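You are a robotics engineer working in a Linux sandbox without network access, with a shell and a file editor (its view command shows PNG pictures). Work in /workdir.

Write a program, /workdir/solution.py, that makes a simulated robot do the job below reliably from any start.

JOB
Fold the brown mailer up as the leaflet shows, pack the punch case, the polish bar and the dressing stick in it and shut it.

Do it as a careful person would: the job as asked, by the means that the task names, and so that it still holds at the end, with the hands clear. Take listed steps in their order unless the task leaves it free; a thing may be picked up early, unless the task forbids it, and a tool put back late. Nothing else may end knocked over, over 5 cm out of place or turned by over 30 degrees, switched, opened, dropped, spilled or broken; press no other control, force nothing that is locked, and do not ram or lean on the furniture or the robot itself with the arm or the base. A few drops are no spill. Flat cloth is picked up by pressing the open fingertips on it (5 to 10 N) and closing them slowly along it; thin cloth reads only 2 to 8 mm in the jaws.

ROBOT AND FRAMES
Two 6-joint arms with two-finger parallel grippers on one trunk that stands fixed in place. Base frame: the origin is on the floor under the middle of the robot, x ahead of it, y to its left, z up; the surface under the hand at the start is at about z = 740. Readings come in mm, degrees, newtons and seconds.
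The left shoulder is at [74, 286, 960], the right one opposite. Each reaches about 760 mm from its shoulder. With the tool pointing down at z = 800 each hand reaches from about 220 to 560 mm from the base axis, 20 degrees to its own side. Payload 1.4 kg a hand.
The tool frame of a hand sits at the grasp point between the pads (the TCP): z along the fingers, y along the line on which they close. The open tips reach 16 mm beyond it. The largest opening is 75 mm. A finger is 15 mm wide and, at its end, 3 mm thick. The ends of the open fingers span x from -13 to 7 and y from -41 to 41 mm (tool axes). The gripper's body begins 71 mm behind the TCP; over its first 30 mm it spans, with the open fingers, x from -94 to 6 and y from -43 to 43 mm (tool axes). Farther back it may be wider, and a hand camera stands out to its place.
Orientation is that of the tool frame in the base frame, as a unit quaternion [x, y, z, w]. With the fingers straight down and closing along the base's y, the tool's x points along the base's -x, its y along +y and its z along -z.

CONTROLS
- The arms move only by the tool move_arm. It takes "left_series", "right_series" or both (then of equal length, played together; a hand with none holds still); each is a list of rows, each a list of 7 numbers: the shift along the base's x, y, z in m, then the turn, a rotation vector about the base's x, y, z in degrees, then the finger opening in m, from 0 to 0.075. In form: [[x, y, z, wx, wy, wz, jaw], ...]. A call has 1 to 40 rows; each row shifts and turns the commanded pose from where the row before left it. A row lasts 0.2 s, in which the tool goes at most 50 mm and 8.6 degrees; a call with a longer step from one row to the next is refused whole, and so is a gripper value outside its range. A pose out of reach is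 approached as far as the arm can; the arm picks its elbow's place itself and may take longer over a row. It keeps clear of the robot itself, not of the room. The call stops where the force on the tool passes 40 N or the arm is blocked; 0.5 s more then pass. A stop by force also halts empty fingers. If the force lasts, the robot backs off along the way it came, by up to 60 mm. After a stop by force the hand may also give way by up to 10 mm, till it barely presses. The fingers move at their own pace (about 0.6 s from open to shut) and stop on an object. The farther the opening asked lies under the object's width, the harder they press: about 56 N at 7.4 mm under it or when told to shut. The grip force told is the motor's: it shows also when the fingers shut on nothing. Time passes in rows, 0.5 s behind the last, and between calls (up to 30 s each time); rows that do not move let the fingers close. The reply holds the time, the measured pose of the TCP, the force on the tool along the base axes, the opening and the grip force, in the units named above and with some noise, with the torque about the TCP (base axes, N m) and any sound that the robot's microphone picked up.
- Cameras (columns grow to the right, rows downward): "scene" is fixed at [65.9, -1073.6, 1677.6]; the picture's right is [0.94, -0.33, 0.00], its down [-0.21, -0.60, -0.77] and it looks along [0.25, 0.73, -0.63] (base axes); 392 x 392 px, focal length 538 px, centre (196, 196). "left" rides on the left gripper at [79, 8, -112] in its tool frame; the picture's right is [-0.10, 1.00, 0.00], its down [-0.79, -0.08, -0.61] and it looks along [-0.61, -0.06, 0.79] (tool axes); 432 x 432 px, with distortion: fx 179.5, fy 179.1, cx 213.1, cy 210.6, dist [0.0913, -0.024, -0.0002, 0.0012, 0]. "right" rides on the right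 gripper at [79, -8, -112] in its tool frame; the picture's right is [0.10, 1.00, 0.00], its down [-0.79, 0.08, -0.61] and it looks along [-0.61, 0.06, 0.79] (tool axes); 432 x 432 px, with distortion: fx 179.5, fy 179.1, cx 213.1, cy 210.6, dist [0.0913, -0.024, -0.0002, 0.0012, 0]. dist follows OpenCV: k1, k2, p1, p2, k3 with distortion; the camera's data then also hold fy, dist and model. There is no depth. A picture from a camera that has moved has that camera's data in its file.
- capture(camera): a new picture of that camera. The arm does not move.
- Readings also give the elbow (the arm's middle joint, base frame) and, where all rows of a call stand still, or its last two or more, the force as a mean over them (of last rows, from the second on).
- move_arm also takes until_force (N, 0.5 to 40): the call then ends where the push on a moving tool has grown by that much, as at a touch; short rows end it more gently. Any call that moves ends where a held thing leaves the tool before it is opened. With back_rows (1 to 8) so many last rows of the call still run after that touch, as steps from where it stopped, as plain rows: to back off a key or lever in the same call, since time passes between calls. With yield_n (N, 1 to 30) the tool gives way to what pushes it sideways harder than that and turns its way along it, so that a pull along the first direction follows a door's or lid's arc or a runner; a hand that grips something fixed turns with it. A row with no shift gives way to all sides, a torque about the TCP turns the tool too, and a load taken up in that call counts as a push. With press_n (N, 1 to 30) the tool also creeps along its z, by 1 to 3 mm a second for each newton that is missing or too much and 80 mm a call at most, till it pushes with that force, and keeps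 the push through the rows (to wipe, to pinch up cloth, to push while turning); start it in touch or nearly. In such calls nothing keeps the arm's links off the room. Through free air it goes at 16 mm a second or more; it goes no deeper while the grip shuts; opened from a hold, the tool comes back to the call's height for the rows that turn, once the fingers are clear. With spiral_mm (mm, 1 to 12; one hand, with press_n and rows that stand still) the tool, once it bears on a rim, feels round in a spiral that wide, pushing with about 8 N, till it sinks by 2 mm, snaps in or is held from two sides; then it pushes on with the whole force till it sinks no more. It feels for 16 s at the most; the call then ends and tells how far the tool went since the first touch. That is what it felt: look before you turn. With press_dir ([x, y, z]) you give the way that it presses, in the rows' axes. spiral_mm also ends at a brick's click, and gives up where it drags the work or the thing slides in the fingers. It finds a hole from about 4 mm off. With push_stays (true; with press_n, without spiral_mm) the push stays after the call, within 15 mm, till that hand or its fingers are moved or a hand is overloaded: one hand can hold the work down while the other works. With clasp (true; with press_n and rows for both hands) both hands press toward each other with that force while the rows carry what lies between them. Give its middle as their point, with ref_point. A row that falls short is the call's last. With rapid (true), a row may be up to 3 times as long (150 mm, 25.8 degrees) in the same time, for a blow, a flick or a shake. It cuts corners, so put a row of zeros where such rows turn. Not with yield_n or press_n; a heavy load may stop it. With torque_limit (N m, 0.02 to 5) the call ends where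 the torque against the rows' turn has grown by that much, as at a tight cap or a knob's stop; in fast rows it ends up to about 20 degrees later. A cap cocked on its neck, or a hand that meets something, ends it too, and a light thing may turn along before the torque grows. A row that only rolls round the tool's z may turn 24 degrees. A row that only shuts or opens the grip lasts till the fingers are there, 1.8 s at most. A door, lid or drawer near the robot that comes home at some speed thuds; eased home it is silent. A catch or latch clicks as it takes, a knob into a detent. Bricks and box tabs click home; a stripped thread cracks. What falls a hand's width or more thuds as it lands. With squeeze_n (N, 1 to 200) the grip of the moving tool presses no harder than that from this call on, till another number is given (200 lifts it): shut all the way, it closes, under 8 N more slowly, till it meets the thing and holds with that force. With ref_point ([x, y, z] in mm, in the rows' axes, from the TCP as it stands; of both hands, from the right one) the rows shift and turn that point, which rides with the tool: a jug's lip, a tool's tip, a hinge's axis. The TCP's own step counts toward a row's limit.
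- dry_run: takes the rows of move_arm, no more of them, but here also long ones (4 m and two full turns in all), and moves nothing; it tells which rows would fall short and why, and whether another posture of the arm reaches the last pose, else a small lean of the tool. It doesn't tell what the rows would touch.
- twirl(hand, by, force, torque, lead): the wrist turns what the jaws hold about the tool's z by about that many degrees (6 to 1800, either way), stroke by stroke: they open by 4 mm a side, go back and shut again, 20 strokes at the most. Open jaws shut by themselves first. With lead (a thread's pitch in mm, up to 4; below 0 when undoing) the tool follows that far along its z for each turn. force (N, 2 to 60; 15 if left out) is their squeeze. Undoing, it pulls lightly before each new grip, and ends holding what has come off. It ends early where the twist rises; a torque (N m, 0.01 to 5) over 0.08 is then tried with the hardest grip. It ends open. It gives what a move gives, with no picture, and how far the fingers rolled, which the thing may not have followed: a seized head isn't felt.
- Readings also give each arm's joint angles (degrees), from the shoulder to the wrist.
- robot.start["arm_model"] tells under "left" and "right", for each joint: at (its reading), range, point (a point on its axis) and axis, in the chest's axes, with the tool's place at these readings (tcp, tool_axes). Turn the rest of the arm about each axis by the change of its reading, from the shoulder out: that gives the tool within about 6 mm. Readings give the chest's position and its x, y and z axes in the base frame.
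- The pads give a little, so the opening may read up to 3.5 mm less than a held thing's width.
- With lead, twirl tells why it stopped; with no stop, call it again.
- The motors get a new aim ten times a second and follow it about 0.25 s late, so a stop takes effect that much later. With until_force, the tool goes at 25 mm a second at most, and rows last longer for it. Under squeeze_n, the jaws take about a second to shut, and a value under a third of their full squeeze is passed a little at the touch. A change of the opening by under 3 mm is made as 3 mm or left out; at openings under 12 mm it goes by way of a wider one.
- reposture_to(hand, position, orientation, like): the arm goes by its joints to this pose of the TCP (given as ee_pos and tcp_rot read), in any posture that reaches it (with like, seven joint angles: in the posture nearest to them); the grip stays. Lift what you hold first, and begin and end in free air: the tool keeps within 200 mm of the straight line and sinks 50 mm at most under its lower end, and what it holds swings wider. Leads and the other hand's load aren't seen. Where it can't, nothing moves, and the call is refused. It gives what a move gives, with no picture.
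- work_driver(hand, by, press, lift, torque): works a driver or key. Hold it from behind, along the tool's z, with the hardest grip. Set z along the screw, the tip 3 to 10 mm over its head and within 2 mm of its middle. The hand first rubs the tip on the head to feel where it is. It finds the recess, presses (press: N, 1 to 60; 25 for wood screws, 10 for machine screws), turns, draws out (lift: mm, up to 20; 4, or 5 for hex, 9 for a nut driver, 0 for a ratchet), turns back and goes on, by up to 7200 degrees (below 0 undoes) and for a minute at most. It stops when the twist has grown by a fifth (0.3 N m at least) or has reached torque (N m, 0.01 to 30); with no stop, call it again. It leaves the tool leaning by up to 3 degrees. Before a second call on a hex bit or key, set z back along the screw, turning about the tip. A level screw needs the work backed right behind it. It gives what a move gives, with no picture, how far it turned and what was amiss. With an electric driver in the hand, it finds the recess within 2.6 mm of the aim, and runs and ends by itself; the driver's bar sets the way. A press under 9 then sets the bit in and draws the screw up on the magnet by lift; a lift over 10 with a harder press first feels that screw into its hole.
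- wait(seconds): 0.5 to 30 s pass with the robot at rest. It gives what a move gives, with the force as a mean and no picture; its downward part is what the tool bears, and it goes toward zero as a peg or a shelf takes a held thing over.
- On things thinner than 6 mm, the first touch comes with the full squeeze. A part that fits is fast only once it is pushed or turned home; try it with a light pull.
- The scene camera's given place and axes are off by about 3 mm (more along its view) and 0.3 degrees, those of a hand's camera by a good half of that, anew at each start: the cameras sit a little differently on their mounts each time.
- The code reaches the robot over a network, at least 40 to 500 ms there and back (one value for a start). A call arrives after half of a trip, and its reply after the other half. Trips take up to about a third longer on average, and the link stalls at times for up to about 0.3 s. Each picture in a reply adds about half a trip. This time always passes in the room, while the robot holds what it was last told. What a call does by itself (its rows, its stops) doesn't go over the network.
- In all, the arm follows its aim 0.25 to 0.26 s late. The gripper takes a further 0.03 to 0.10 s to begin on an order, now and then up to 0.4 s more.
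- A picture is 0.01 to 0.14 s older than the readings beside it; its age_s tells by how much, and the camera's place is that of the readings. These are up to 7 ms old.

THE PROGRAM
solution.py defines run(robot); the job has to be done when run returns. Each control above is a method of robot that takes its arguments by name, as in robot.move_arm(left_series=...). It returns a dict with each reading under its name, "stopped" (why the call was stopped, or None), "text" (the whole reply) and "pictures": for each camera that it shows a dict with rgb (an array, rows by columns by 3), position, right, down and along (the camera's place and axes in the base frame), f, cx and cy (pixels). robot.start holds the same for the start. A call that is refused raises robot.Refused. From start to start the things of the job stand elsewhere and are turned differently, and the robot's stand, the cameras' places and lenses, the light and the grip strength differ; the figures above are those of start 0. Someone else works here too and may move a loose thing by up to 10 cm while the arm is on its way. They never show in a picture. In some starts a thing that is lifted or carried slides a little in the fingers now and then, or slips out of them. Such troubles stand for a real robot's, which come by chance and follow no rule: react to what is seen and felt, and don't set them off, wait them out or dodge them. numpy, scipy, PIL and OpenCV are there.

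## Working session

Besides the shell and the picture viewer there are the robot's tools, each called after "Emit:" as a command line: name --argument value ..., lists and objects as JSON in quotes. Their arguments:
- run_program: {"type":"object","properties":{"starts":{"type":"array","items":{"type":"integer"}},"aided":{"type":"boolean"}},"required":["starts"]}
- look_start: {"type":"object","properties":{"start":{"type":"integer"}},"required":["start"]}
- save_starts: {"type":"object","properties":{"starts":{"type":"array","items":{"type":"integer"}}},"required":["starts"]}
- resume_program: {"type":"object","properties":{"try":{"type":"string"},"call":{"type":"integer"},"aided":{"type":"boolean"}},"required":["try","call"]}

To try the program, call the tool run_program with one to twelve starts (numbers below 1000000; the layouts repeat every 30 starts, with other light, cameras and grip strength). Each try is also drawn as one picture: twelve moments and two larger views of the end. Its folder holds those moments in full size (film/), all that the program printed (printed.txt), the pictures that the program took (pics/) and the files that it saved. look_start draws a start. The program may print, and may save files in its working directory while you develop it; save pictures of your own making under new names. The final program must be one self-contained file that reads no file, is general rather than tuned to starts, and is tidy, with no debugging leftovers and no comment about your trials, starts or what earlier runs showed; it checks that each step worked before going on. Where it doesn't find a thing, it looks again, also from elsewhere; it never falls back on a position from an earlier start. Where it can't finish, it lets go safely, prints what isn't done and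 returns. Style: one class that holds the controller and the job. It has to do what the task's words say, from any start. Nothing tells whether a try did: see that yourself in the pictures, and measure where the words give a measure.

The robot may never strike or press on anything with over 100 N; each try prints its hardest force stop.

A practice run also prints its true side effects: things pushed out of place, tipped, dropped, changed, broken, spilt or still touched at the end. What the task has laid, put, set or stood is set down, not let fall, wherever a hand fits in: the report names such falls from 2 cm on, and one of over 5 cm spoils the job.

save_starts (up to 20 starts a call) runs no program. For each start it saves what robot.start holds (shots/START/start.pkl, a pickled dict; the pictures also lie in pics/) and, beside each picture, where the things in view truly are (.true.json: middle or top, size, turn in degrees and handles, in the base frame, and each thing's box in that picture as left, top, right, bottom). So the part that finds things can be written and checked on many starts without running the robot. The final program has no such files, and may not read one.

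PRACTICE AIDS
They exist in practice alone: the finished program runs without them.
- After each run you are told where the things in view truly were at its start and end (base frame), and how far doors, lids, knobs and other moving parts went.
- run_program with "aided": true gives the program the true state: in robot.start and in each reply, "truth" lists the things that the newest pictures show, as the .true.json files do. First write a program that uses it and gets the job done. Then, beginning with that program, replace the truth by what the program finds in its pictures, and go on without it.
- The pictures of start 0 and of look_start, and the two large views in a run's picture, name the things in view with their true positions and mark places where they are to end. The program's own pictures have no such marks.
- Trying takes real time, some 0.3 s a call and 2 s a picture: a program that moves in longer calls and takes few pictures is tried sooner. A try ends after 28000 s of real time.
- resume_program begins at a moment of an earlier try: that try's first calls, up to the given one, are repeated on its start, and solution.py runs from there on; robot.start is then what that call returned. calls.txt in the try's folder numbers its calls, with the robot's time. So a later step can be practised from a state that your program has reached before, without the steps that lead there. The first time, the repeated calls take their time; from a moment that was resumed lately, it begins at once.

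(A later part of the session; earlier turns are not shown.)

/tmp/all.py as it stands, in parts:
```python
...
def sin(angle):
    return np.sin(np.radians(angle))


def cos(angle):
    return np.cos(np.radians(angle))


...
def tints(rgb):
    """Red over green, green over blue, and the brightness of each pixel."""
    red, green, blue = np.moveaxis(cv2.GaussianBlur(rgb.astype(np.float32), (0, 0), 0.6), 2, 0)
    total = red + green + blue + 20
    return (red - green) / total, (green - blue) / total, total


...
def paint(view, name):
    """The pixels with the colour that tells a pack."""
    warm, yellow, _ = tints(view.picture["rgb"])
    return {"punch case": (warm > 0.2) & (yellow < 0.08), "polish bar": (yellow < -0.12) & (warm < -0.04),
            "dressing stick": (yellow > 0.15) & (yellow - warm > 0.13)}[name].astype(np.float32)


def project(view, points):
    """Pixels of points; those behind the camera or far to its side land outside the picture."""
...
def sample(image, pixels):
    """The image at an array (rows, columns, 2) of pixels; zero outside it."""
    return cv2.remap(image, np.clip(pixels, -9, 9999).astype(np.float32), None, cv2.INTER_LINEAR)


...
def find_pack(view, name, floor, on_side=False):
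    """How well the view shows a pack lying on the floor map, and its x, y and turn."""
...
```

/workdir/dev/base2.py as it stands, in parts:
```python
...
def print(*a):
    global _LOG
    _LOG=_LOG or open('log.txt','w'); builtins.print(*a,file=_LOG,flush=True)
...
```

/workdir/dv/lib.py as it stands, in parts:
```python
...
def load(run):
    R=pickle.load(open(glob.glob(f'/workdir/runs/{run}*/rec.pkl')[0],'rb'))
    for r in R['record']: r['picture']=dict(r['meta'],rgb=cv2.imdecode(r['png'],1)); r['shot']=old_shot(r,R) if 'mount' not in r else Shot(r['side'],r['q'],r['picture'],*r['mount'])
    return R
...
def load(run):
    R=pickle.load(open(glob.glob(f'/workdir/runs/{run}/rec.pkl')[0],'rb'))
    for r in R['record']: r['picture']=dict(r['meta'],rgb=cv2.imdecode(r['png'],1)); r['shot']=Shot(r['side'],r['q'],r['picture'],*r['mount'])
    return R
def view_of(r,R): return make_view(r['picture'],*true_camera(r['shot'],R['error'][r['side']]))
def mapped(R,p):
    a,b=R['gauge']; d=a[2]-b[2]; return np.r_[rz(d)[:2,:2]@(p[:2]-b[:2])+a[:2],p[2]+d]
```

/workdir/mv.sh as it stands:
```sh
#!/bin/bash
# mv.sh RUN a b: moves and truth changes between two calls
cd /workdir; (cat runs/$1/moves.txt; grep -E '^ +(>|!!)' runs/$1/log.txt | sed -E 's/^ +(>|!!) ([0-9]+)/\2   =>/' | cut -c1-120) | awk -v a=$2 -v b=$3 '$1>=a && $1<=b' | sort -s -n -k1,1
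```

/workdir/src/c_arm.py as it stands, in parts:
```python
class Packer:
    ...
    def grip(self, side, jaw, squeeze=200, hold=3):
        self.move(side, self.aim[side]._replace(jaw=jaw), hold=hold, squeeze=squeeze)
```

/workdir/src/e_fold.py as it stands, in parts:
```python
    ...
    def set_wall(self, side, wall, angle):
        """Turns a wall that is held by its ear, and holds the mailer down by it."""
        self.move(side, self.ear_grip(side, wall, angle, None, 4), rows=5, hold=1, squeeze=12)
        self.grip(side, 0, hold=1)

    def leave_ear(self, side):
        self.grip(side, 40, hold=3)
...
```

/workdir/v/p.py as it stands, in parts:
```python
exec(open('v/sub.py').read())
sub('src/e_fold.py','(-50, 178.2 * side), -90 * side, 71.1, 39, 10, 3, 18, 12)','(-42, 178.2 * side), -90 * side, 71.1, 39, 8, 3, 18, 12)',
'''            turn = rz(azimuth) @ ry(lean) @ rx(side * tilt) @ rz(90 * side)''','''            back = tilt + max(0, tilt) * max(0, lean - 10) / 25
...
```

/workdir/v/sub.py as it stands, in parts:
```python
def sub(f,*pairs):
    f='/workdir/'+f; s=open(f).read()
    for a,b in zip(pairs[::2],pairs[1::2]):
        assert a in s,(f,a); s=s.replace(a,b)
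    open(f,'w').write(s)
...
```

```bash
cd /workdir && exec 2>&1; python3 - <<'EOF'
exec(open('/workdir/v/sub.py').read())
sub('src/e_fold.py','''rows=5, hold=1, squeeze=12)
        self.grip(side, 0, hold=1)
''','''rows=5, hold=1, squeeze=12)
        for squeeze in (30, 200):
            self.grip(side, 0, squeeze, 2)
''')
EOF
cat v/sub.py; grep -n "pack the dress" -A6 runs/119_start65/log.txt | cut -c1-200 | head -40; ./mv.sh 119_start65 446 475 | cut -c1-180; cat dv/lib.py
```

```text
def sub(f,*pairs):
    f='/workdir/'+f; s=open(f).read()
    for a,b in zip(pairs[::2],pairs[1::2]):
        assert a in s,(f,a); s=s.replace(a,b)
    open(f,'w').write(s)
def put(f,first,after,text):
    f='/workdir/'+f; s=open(f).read(); a=s.index(first); b=s.index(after,a+1) if after else len(s); open(f,'w').write(s[:a]+text+s[b:])
116:== 446 t=817 pack the dressing stick
117-   pack dress [ 373.1 -357.5  176.7] true [ 380. -357.  748.  177.    0.]
118-   pack hover dress True [ 1.6  0.1 -0.1] [ 1.5 -0.   0.3]
119-   !! 455 ['stopped in row 5 (right hand): the held thing left the tool; the commanded pose is now the measured one']
120-   look [388.6   0.9  -0.9] off truth [-0.7  0.4 -0.2] at [389   1  -1]  
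121:== 466 t=845 pack the dressing stick
122-   look [388.5   0.7  -0.8] off truth [-0.8  0.3 -0.2] at [389   1  -1]  
123:== 498 t=891 pack the dressing stick
124-   look [388.4   0.7  -0.8] off truth [-0.9  0.2 -0.2] at [388   1  -1]  
125:== 530 t=940 pack the dressing stick
126-   look [388.6   0.6  -0.8] off truth [-0.7  0.1 -0.2] at [389   1  -1]  
127:== 562 t=988 pack the dressing stick
128-   look [388.7   0.9  -0.9] off truth [-0.6  0.4 -0.2] at [389   1  -1]  
129:== 594 t=1036 pack the dressing stick
130:DONE {'move the punch case aside': 1, 'take the blank to where I crease the front wall': 1, 'crease the front wall': 1, 'raise the front wall': 1, 'take the blank to where I raise the back wall': 
447 sees_pack:867 r at[17 -363 130] e[-1.8 0.5 0. ] r[0 0 0] F[-2 0 -1] j74.9/0 l at[-21 189 190] e[-0.4 0.1 -0.8] r[0 0 0] F[-1 -1 1] j74.9/0
449 sees_pack:867 r at[-24 -358 80] e[-0.7 -0. 1. ] r[0 0 0] F[2 0 0] j50.9/0 l at[-21 189 190] e[-0.3 0.1 -0.8] r[0 0 0] F[-1 0 -1] j74.9/0
451 grip_pack:1481 r at[-22 -358 25] e[-1.2 0.2 1.1] r[0 0 0] F[1 0 3] j50.9/0
452 settle:784 r at[-22 -358 25] e[-0.7 -0.7 -0.8] r[0 0 0] F[-1 0 0] j50.9/0
453 grip_pack:1483 r at[-22 -358 3] e[0.7 -0.5 -1.2] r[0 0 0] F[0 1 0] j50.9/0
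454 grip:787 r at[-22 -358 3] e[0.3 -0.4 -1.9] r[0 0 0] F[-1 -1 1] j24.6/21
455   => ['stopped in row 5 (right hand): the held thing left the tool; the commanded pose is now the measured one']
456 pack:1513 r at[-24 -358 110] e[-0.2 0.5 -1.1] r[0 0 0] F[0 0 -2] j0.0/36
457 both_to:806 l at[-21 189 190] e[-0.7 0.6 -2. ] r[0 0 0] F[-1 0 0] j74.9/0 r at[-16 -191 190] e[-1.1 0.6 1.1] r[0 0 0] F[1 -1 0] j74.9/0
458 both_to:806 l at[-32 229 190] e[-0.2 1.4 0.7] r[0 0 0] F[2 1 0] j74.9/0 r at[-25 -231 190] e[-1.1 -0.8 -0.4] r[0 0 0] F[2 0 1] j74.9/0
461 both_to:806 l at[-100 128 160] e[1.6 -0.8 1.4] r[0 0 0] F[2 0 1] j74.9/0 r at[-97 -132 160] e[0.6 -1. 1.2] r[0 0 0] F[5 2 1] j74.9/0
464 both_to:806 l at[-21 189 190] e[-0.7 -1.6 -0.9] r[0 0 0] F[-3 -1 -1] j74.9/0 r at[-16 -191 190] e[-0.1 0.8 -2.1] r[0 0 0] F[-2 1 0] j74.9/0
467 sees_pack:867 r at[17 -363 130] e[-0.4 -1.6 0.4] r[0 0 0] F[-2 1 0] j74.9/0 l at[-21 189 190] e[-0.7 -1.1 -0.9] r[0 0 0] F[-2 -1 -1] j74.9/0
469 sees_pack:867 r at[17 -391 210] e[0.2 -0.3 0.9] r[0 0 0] F[0 0 0] j74.9/0 l at[-21 189 190] e[-0.6 -1.1 -0.8] r[0 0 0] F[-1 -1 -1] j74.9/0
471 sees_pack:867 r at[-15 -261 210] e[0.7 0.1 1.8] r[0 0 0] F[3 0 1] j74.9/0 l at[-21 189 190] e[-0.5 -1. -0.8] r[0 0 0] F[-1 -1 0] j74.9/0
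473 sees_pack:867 r at[-14 -301 190] e[0.3 0.6 0.7] r[0 0 0] F[1 1 0] j74.9/0 l at[-21 189 190] e[-0.4 -1. -0.7] r[0 0 0] F[-2 -1 -1] j74.9/0
475 sees_pack:867 r at[-84 -302 190] e[0.1 0.8 0.2] r[0 0 0] F[-2 1 0] j74.9/0 l at[-21 189 190] e[-0.4 -1. -0.7] r[0 0 0] F[-1 0 -1] j74.9/0
import pickle,sys,time,json,glob,os
SRC=''.join(open(f).read()+'\n' for f in sorted(glob.glob('/workdir/src/*.py')))
open('/tmp/all.py','w').write(SRC)
exec(compile(SRC,'/tmp/all.py','exec'))
np.set_printoptions(precision=1,suppress=True,linewidth=200)
from scipy.spatial import cKDTree
def box(x,y,z,d=6):
    g=[np.linspace(a,b,max(2,int(abs(b-a)/d)+1)) for a,b in (x,y,z)]; P=np.stack(np.meshgrid(*g,indexing='ij'),-1); m=np.ones(P.shape[:3],bool); m[1:-1,1:-1,1:-1]=0; return P[m]
import functools
@functools.lru_cache(None)
def hand_parts(j,s):
    parts={}; f=[]
    for z in np.arange(16,-61,-3.):
        x0=np.interp(z,[-60,-55,-42,16],[-72,-70,-55,-9]); t=np.interp(z,[-60,0,16],[21,5,3])
        for x in np.linspace(x0,6.5,int((6.5-x0)/4)+2):
            for sg in (1,-1): f+=[(x,sg*j/2,z),(x,sg*(j/2+t),z)]
    parts['finger']=np.array(f); w=max(43,j/2+22)
    parts['rack']=np.r_[box((-94,-70),(-w,w),(-71,-60)),box((-94,6),(-43,43),(-88,-71))]
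    a=np.radians(np.arange(0,360,15)); parts['cyl']=np.array([(-44+28*np.cos(b),28*np.sin(b),z) for b in a for z in np.arange(-200,-88,8.)])
    parts['cam']=np.r_[box((66,92),(8*s-13,8*s+13),(-133,-107)),box((-16,70),(8*s-5,8*s+5),(-125,-115))]
    return parts
def wrist_cloud(s,q):
    pts,ax,tcp,R=arm_chain(s,q); out=[]; a=np.radians(np.arange(0,360,30))
    def tube(p0,p1,r):
        d=unit(p1-p0); u=unit(np.cross(d,[0.3,0.5,0.8])); v=np.cross(d,u); t=np.linspace(0,1,int(norm(p1-p0)/10)+2)
        return ((p0+(p1-p0)*t[:,None])[:,None]+r*(np.cos(a)[:,None]*u+np.sin(a)[:,None]*v)).reshape(-1,3)
    W=pts[4]
    return np.vstack([tube(W+(pts[3]-W)*0.4,W+(pts[3]-W)*1.4,32),tube(pts[3],pts[2],30),tube(W,W+85*ax[4]*s,30)])
def cloud(s,pose):
    parts={k:v@pose.axes.T+pose.tcp for k,v in hand_parts(int(pose.jaw or 0),s).items()}
    parts['arm']=wrist_cloud(s,joints_for(s,pose.tcp,pose.axes)); return parts
def pdist(P,name,frames):
    R,t=frames.turns[NUMBER[name]],frames.shifts[NUMBER[name]]; L=(P-t)@R; a=PANELS[name].outline
    L=L[(abs(L[:,2])<25)&(L[:,:2]>a.min(0)-25).all(1)&(L[:,:2]<a.max(0)+25).all(1)]
    if not len(L): return 99
    b=np.roll(a,-1,0); e=b-a
    w=L[:,None,:2]-a; u=np.clip((w*e).sum(-1)/(e*e).sum(-1),0,1); de=np.linalg.norm(w-u[...,None]*e,axis=-1).min(1)
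    cr=((a[:,1]>L[:,None,1])!=(b[:,1]>L[:,None,1]))&(L[:,None,0]<a[:,0]+(L[:,None,1]-a[:,1])*e[:,0]/np.where(e[:,1]==0,1e-9,e[:,1]))
    return np.hypot(np.where(cr.sum(1)%2==1,0,de),np.maximum(abs(L[:,2]-1.5)-1.5,0)).min()
def body_gap(P):
    B=P[(abs(P[:,1])<260)&(P[:,2]<900)]
    return B[:,0].min()-180 if len(B) else 99
def hands_gap(C): return cKDTree(np.vstack(list(C[1].values()))).query(np.vstack(list(C[-1].values())))[0].min()
def short(n): return n if isinstance(n,str) else 'lr'[n[1]<0]+'.'+n[0].replace(' ','_')
def layout(n):
    T={}
    for f in glob.glob(f'/workdir/shots/{n}/pics/*.true.json'):
        for t in json.load(open(f))['things']: T.setdefault(t['name'],t)
    m=T['brown mailer']; return np.array([*m['centre'][:2],(m['yaw']+270)%360-180]),T
def start_of(n): return pickle.load(open(f'/workdir/shots/{n}/start.pkl','rb'))
FLAT=dict.fromkeys(CREASES,0.0)
def load(run):
    R=pickle.load(open(glob.glob(f'/workdir/runs/{run}*/rec.pkl')[0],'rb'))
    for r in R['record']: r['picture']=dict(r['meta'],rgb=cv2.imdecode(r['png'],1)); r['shot']=old_shot(r,R) if 'mount' not in r else Shot(r['side'],r['q'],r['picture'],*r['mount'])
    return R
class Stub:
    def __init__(s,n=27): s.start=start_of(n)
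def camera_axes(p): return np.column_stack([p['right'],p['down'],p['along']])
def old_shot(r,R):
    s,q,p=r['side'],r['q'],r['picture']; tcp,ax=tool_at(s,q); L=min((l for l in R['lag'] if l[0]==s),key=lambda l:abs(l[2]-q).max())
    return Shot(s,q+sag(s,q)-BACKLASH*L[3],p,ax.T@(p['position']-tcp),ax.T@camera_axes(p))
def load(run):
    R=pickle.load(open(glob.glob(f'/workdir/runs/{run}/rec.pkl')[0],'rb'))
    for r in R['record']: r['picture']=dict(r['meta'],rgb=cv2.imdecode(r['png'],1)); r['shot']=Shot(r['side'],r['q'],r['picture'],*r['mount'])
    return R
def view_of(r,R): return make_view(r['picture'],*true_camera(r['shot'],R['error'][r['side']]))
def mapped(R,p):
    a,b=R['gauge']; d=a[2]-b[2]; return np.r_[rz(d)[:2,:2]@(p[:2]-b[:2])+a[:2],p[2]+d]
```

```bash
cd /workdir && cat > v/os.py <<'EOF'
exec(open('/workdir/dv/lib.py').read())
R=load('119_start65'); ims=[]
for r in R['record']:
    if r['n'] in (448,468,470,472,474,476):
        v=view_of(r,R); out=[]
        for o in (False,True):
            s,p=find_pack(v,'dressing stick',R['floor'],o); out.append((round(float(s),2),np.round(p)))
        print(r['n'],r['side'],out,r['truth'][2]['dressing stick'])
        im=r['picture']['rgb'].copy(); m=paint(v,'dressing stick'); 
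        ims.append(np.vstack([im,np.dstack([m*255,v.card*255,v.table*120]).astype(np.uint8)]))
cv2.imwrite('/tmp/a.png',np.hstack(ims[:4])[...,::-1])
EOF
python3 v/os.py
```

```text
448 -1 [(0.98, array([ 373., -358.,  177.])), (0.89, array([ 370., -356.,   -5.]))] [ 380. -357.  748.  177.    0.]
468 -1 [(0.0, array([0, 0, 0])), (0.0, array([0, 0, 0]))] [ 372. -341.  752. -175.   90.]
470 -1 [(0.0, array([0, 0, 0])), (0.0, array([0, 0, 0]))] [ 372. -341.  752. -175.   90.]
472 -1 [(0.0, array([0, 0, 0])), (0.0, array([0, 0, 0]))] [ 372. -341.  752. -175.   90.]
474 -1 [(0.0, array([0, 0, 0])), (0.0, array([0, 0, 0]))] [ 372. -341.  752. -175.   90.]
476 -1 [(0.0, array([0, 0, 0])), (0.0, array([0, 0, 0]))] [ 372. -341.  752. -175.   90.]
```

View /tmp/a.png

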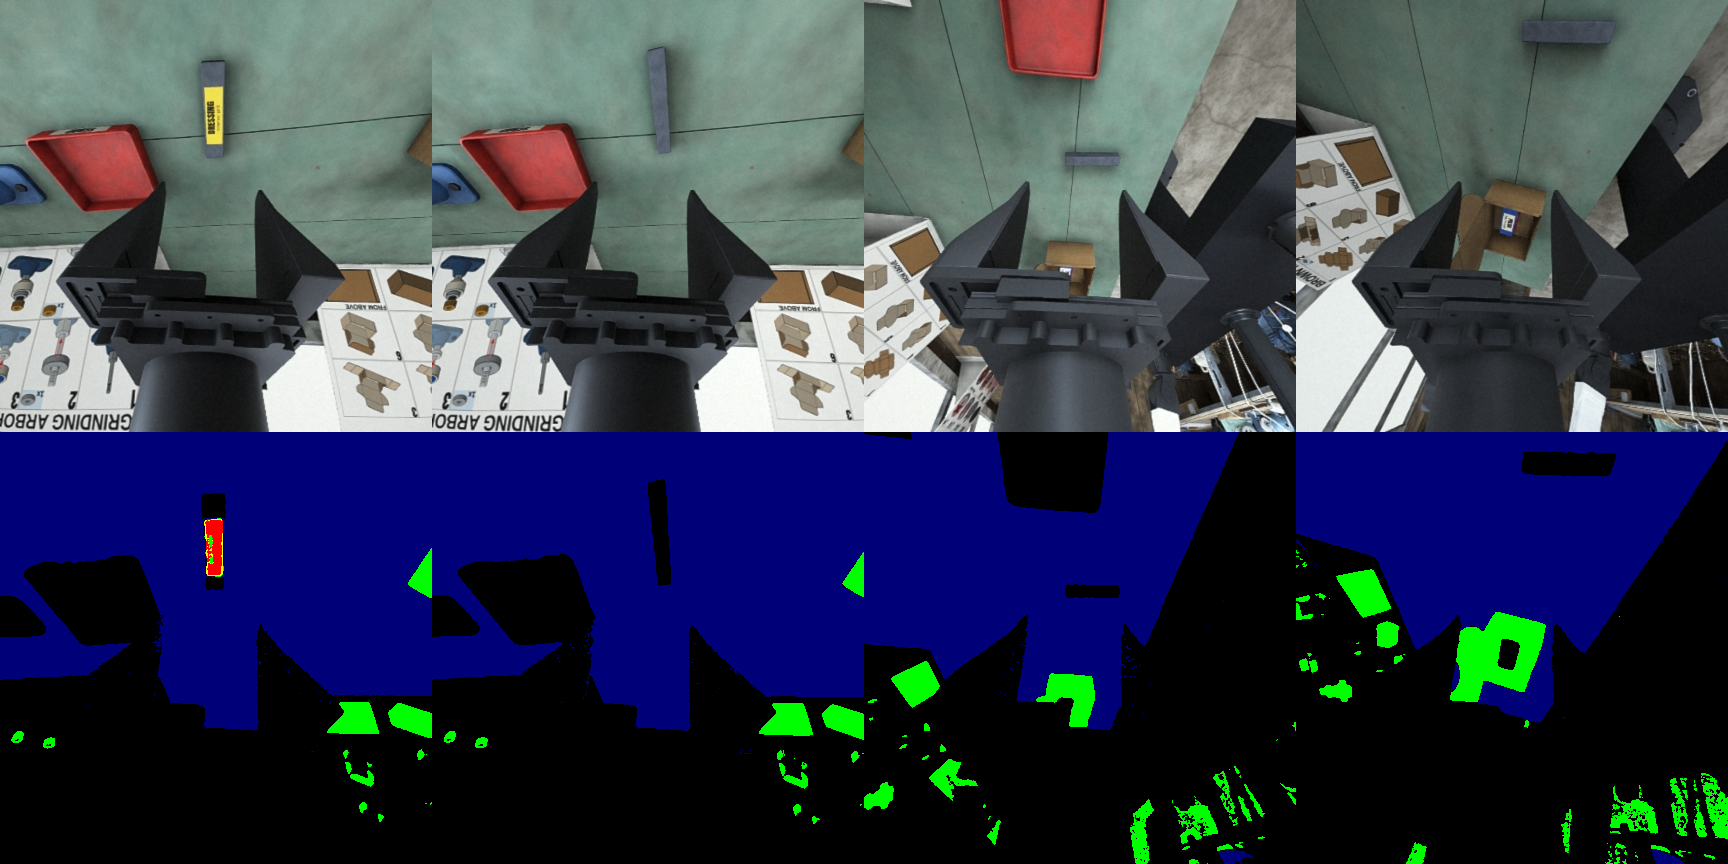

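```bash
cd /workdir && python3 - <<'EOF'
exec(open('/workdir/dv/lib.py').read())
R=load('119_start65')
for r in R['record']:
    if r['n'] in (448,468,470,472,474):
        v=view_of(r,R); w,y,t=tints(r['picture']['rgb']); p=r['truth'][2]['dressing stick']; q=mapped(R,p[[0,1,3]])
        for d in (-44,0,44):
            px=project(v,np.array([[[q[0]+d*cos(q[2]),q[1]+d*sin(q[2]),p[2]*2-740]]]))
            print(r['n'],px.round().ravel(),[round(float(sample(i,px)[0,0]),3) for i in (w,y,t)],end=' | ')
        print()
# slate ends of the upright stick over many runs
for run in sorted(glob.glob('/workdir/runs/11[4-9]_*')):
    try: R=load(run.split('/')[-1])
    except Exception: continue
    o=[]
    for r in R['record']:
        if 'grip_pack' in r['where'] and R['gauge'] and 'dressing stick' in r['truth'][2]:
            v=view_of(r,R); w,y,t=tints(r['picture']['rgb']); p=r['truth'][2]['dressing stick']; q=mapped(R,p[[0,1,3]])
            px=project(v,np.array([[[q[0]+d*cos(q[2]),q[1]+d*sin(q[2]),757] for d in (-43,43)]]))
            if abs(px[0,:,0]-213).max()<40 and px[0,:,1].max()<190: o=[sample(i,px).ravel().astype(float).round(3).tolist() for i in (w,y,t)]
    print(run[-11:],o)
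EOF
```

```text
448 [214. 153.] [-0.029, -0.041, 324.344] | 448 [214. 117.] [0.021, 0.212, 445.693] | 448 [213.  68.] [-0.031, -0.043, 306.58] | 
468 [232. 148.] [-0.028, -0.047, 314.731] | 468 [229. 109.] [-0.03, -0.045, 309.617] | 468 [225.  55.] [-0.031, -0.041, 336.764] | 
470 [204. 161.] [-0.028, -0.042, 301.499] | 470 [228. 162.] [-0.033, -0.041, 321.983] | 470 [253. 162.] [-0.029, -0.039, 351.756] | 
472 [231.  32.] [-0.025, -0.043, 215.708] | 472 [269.  33.] [-0.027, -0.045, 220.06] | 472 [311.  34.] [-0.032, -0.041, 270.006] | 
474 [187.  92.] [-0.033, -0.037, 211.751] | 474 [182.  51.] [-0.031, -0.04, 222.26] | 474 [174. -13.] [0.0, 0.0, 0.0] | 
114_start48 []
114_start53 []
114_start54 []
114_start55 []
114_start56 []
114_start57 []
115_start54 []
116_start55 []
117_start53 []
117_start54 []
117_start55 []
117_start57 []
118_start54 []
119_start58 []
119_start59 []
119_start60 []
119_start61 []
119_start62 []
119_start63 []
119_start64 []
119_start65 []
```

```bash
cd /workdir && python3 - <<'EOF'
exec(open('/workdir/dv/lib.py').read())
for run in sorted(glob.glob('/workdir/runs/1[01][0-9]_*')):
    try: R=load(run.split('/')[-1])
    except Exception: continue
    o=[]
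    for r in R['record']:
        if 'sees_pack' in r['where'] and R['gauge'] and 'dressing stick' in r['truth'][2]:
            v=view_of(r,R); p=r['truth'][2]['dressing stick']; q=mapped(R,p[[0,1,3]])
            px=project(v,np.array([[[q[0]+d*cos(q[2]),q[1]+d*sin(q[2]),757] for d in (-43,43)]]))
            if abs(px[0,:,0]-213).max()<100 and px[0,:,1].max()<190 and px[0,:,1].min()>5: o=[sample(i,px).ravel().astype(float).round(3).tolist() for i in tints(r['picture']['rgb'])]; break
    if o: print(run[-11:],o)
EOF
```

```text
101_start30 [[-0.012, -0.009], [-0.001, -0.021], [195.042, 142.17]]
101_start32 [[-0.016, -0.01], [-0.028, -0.034], [253.43, 196.239]]
101_start33 [[-0.033, -0.022], [-0.003, -0.028], [155.973, 216.169]]
101_start35 [[-0.019, -0.018], [-0.022, -0.028], [353.154, 349.438]]
101_start36 [[-0.021, -0.017], [-0.025, -0.03], [277.083, 279.385]]
101_start38 [[-0.024, -0.021], [-0.026, -0.032], [297.74, 313.089]]
101_start39 [[-0.006, -0.003], [-0.021, -0.02], [285.703, 265.131]]
101_start40 [[-0.019, -0.012], [-0.023, -0.031], [256.581, 253.786]]
103_start41 [[-0.03, -0.025], [-0.038, -0.04], [249.636, 221.933]]
103_start42 [[-0.025, -0.023], [-0.051, -0.046], [263.027, 231.356]]
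103_start43 [[-0.014, -0.017], [-0.039, -0.038], [278.614, 267.297]]
103_start44 [[-0.01, -0.004], [-0.014, -0.008], [284.116, 253.565]]
103_start45 [[0.003, -0.001], [-0.031, -0.035], [311.363, 309.085]]
103_start46 [[-0.018, -0.011], [-0.024, -0.029], [303.453, 285.299]]
103_start47 [[0.023, 0.019], [-0.0, -0.003], [176.85, 152.218]]
103_start48 [[-0.025, -0.026], [-0.039, -0.044], [313.273, 305.918]]
108_start48 [[-0.026, -0.028], [-0.04, -0.044], [311.272, 311.401]]
108_start49 [[-0.043, -0.025], [0.015, -0.019], [155.846, 209.381]]
108_start50 [[-0.023, -0.02], [-0.028, -0.036], [267.76, 297.732]]
108_start51 [[-0.032, -0.031], [-0.011, -0.02], [197.477, 165.936]]
108_start52 [[-0.028, -0.035], [-0.045, -0.039], [205.081, 171.589]]
108_start53 [[-0.015, -0.02], [-0.015, -0.024], [347.179, 329.808]]
114_start48 [[-0.026, -0.028], [-0.04, -0.045], [318.254, 309.759]]
114_start53 [[-0.012, -0.016], [-0.016, -0.023], [340.495, 328.79]]
114_start54 [[-0.007, 0.006], [-0.03, -0.023], [237.514, 227.237]]
114_start55 [[-0.008, -0.005], [-0.03, -0.026], [216.391, 149.615]]
114_start56 [[-0.013, -0.013], [-0.018, -0.018], [274.63, 265.677]]
114_start57 [[-0.027, -0.025], [-0.038, -0.037], [421.299, 408.059]]
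117_start53 [[-0.011, -0.019], [-0.017, -0.027], [341.341, 326.855]]
117_start54 [[-0.005, 0.003], [-0.021, -0.021], [240.208, 236.617]]
117_start55 [[-0.007, -0.01], [-0.031, -0.023], [216.24, 150.281]]
117_start57 [[-0.024, -0.024], [-0.038, -0.036], [419.314, 402.754]]
119_start58 [[-0.002, -0.016], [-0.007, 0.007], [299.701, 240.83]]
119_start59 [[0.007, 0.003], [-0.009, -0.013], [230.125, 236.717]]
119_start60 [[-0.01, -0.009], [-0.024, -0.018], [238.932, 166.975]]
119_start61 [[-0.016, -0.018], [-0.028, -0.024], [264.121, 255.241]]
119_start62 [[-0.008, -0.006], [-0.008, -0.011], [249.629, 196.549]]
119_start63 [[-0.035, -0.022], [-0.014, -0.027], [155.533, 204.83]]
119_start64 [[-0.028, -0.018], [-0.016, -0.034], [159.298, 183.778]]
119_start65 [[-0.031, -0.027], [-0.042, -0.046], [339.846, 329.746]]
```

```bash
cd /workdir && for r in runs/09[0-9]_* runs/1[01][0-9]_*; do [ -f $r/log.txt ] && awk -v r=$r '/^==/{s=$0} /left the tool/ && (s ~ /pack the|aside/){print r, s, $2, $3,$4,$5,$6}' $r/log.txt; done; grep -h "sees_inside\|pack:" runs/119_start61/moves.txt | sed -n 1,40p | cut -c1-120 | grep -n "j" | awk '{print $1,$2,$NF}' | tr '\n' ';'
```

```text
runs/101_start33 == 408 t=916 pack the punch case 416 ['stopped in row 5
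runs/108_start48 == 114 t=206 move the polish bar aside 122 ['stopped in row 5
runs/119_start61 == 90 t=137 move the dressing stick aside 97 ['stopped in row 7
runs/119_start64 == 477 t=862 pack the polish bar 486 ['stopped in row 5
runs/119_start65 == 446 t=817 pack the dressing stick 455 ['stopped in row 5
1:42 sees_pack:867 0];2:44 sees_pack:867 F[;3:46 sees_pack:867 0;4:48 drag_pack:1439 j0.0/38;5:49 drag_pack:1440 j0.0/38;6:53 drag_pack:1442 j0.0/39;7:54 drag_pack:1445 j0.0/38;8:55 drag_pack:1445 j0.0/39;9:56 drag_pack:1448 j0.0/38;10:57 sees_pack:867 0];11:69 sees_pack:867 -;12:71 grip_pack:1481 j61.9/0;13:72 grip_pack:1483 j61.9/0;14:74 carry_pack:1456 j35.8/17;15:76 carry_pack:1459 j35.8/17;16:78 carry_pack:1462 j51.8/0;17:79 sees_pack:867 F[;18:91 sees_pack:867 0];19:93 grip_pack:1481 j50.9/0;20:95 grip_pack:1483 j50.9/0;21:98 carry_pack:1456 j0.0/39;22:99 carry_pack:1462 j0.0/39;23:100 sees_pack:867 r[0;24:112 sees_pack:867 0];25:114 grip_pack:1481 j50.9/0;26:115 grip_pack:1483 j50.9/0;27:117 carry_pack:1456 j24.7/16;28:119 carry_pack:1459 j24.7/17;29:121 carry_pack:1462 j40.8/0;30:122 sees_pack:867 F[;31:483 sees_pack:867 r[;32:485 sees_pack:867 r[0;33:487 grip_pack:1481 j67.9/0;34:490 grip_pack:1483 j67.9/0;35:492 pack:1513 j42.0/17;36:493 pack:1516 j42.0/16;37:494 pack:1518 j42.0/16;38:498 pack:1520 j42.0/16;39:500 pack:1522 j52.1/0;40:502 pack:1526 j52.1/0;
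```

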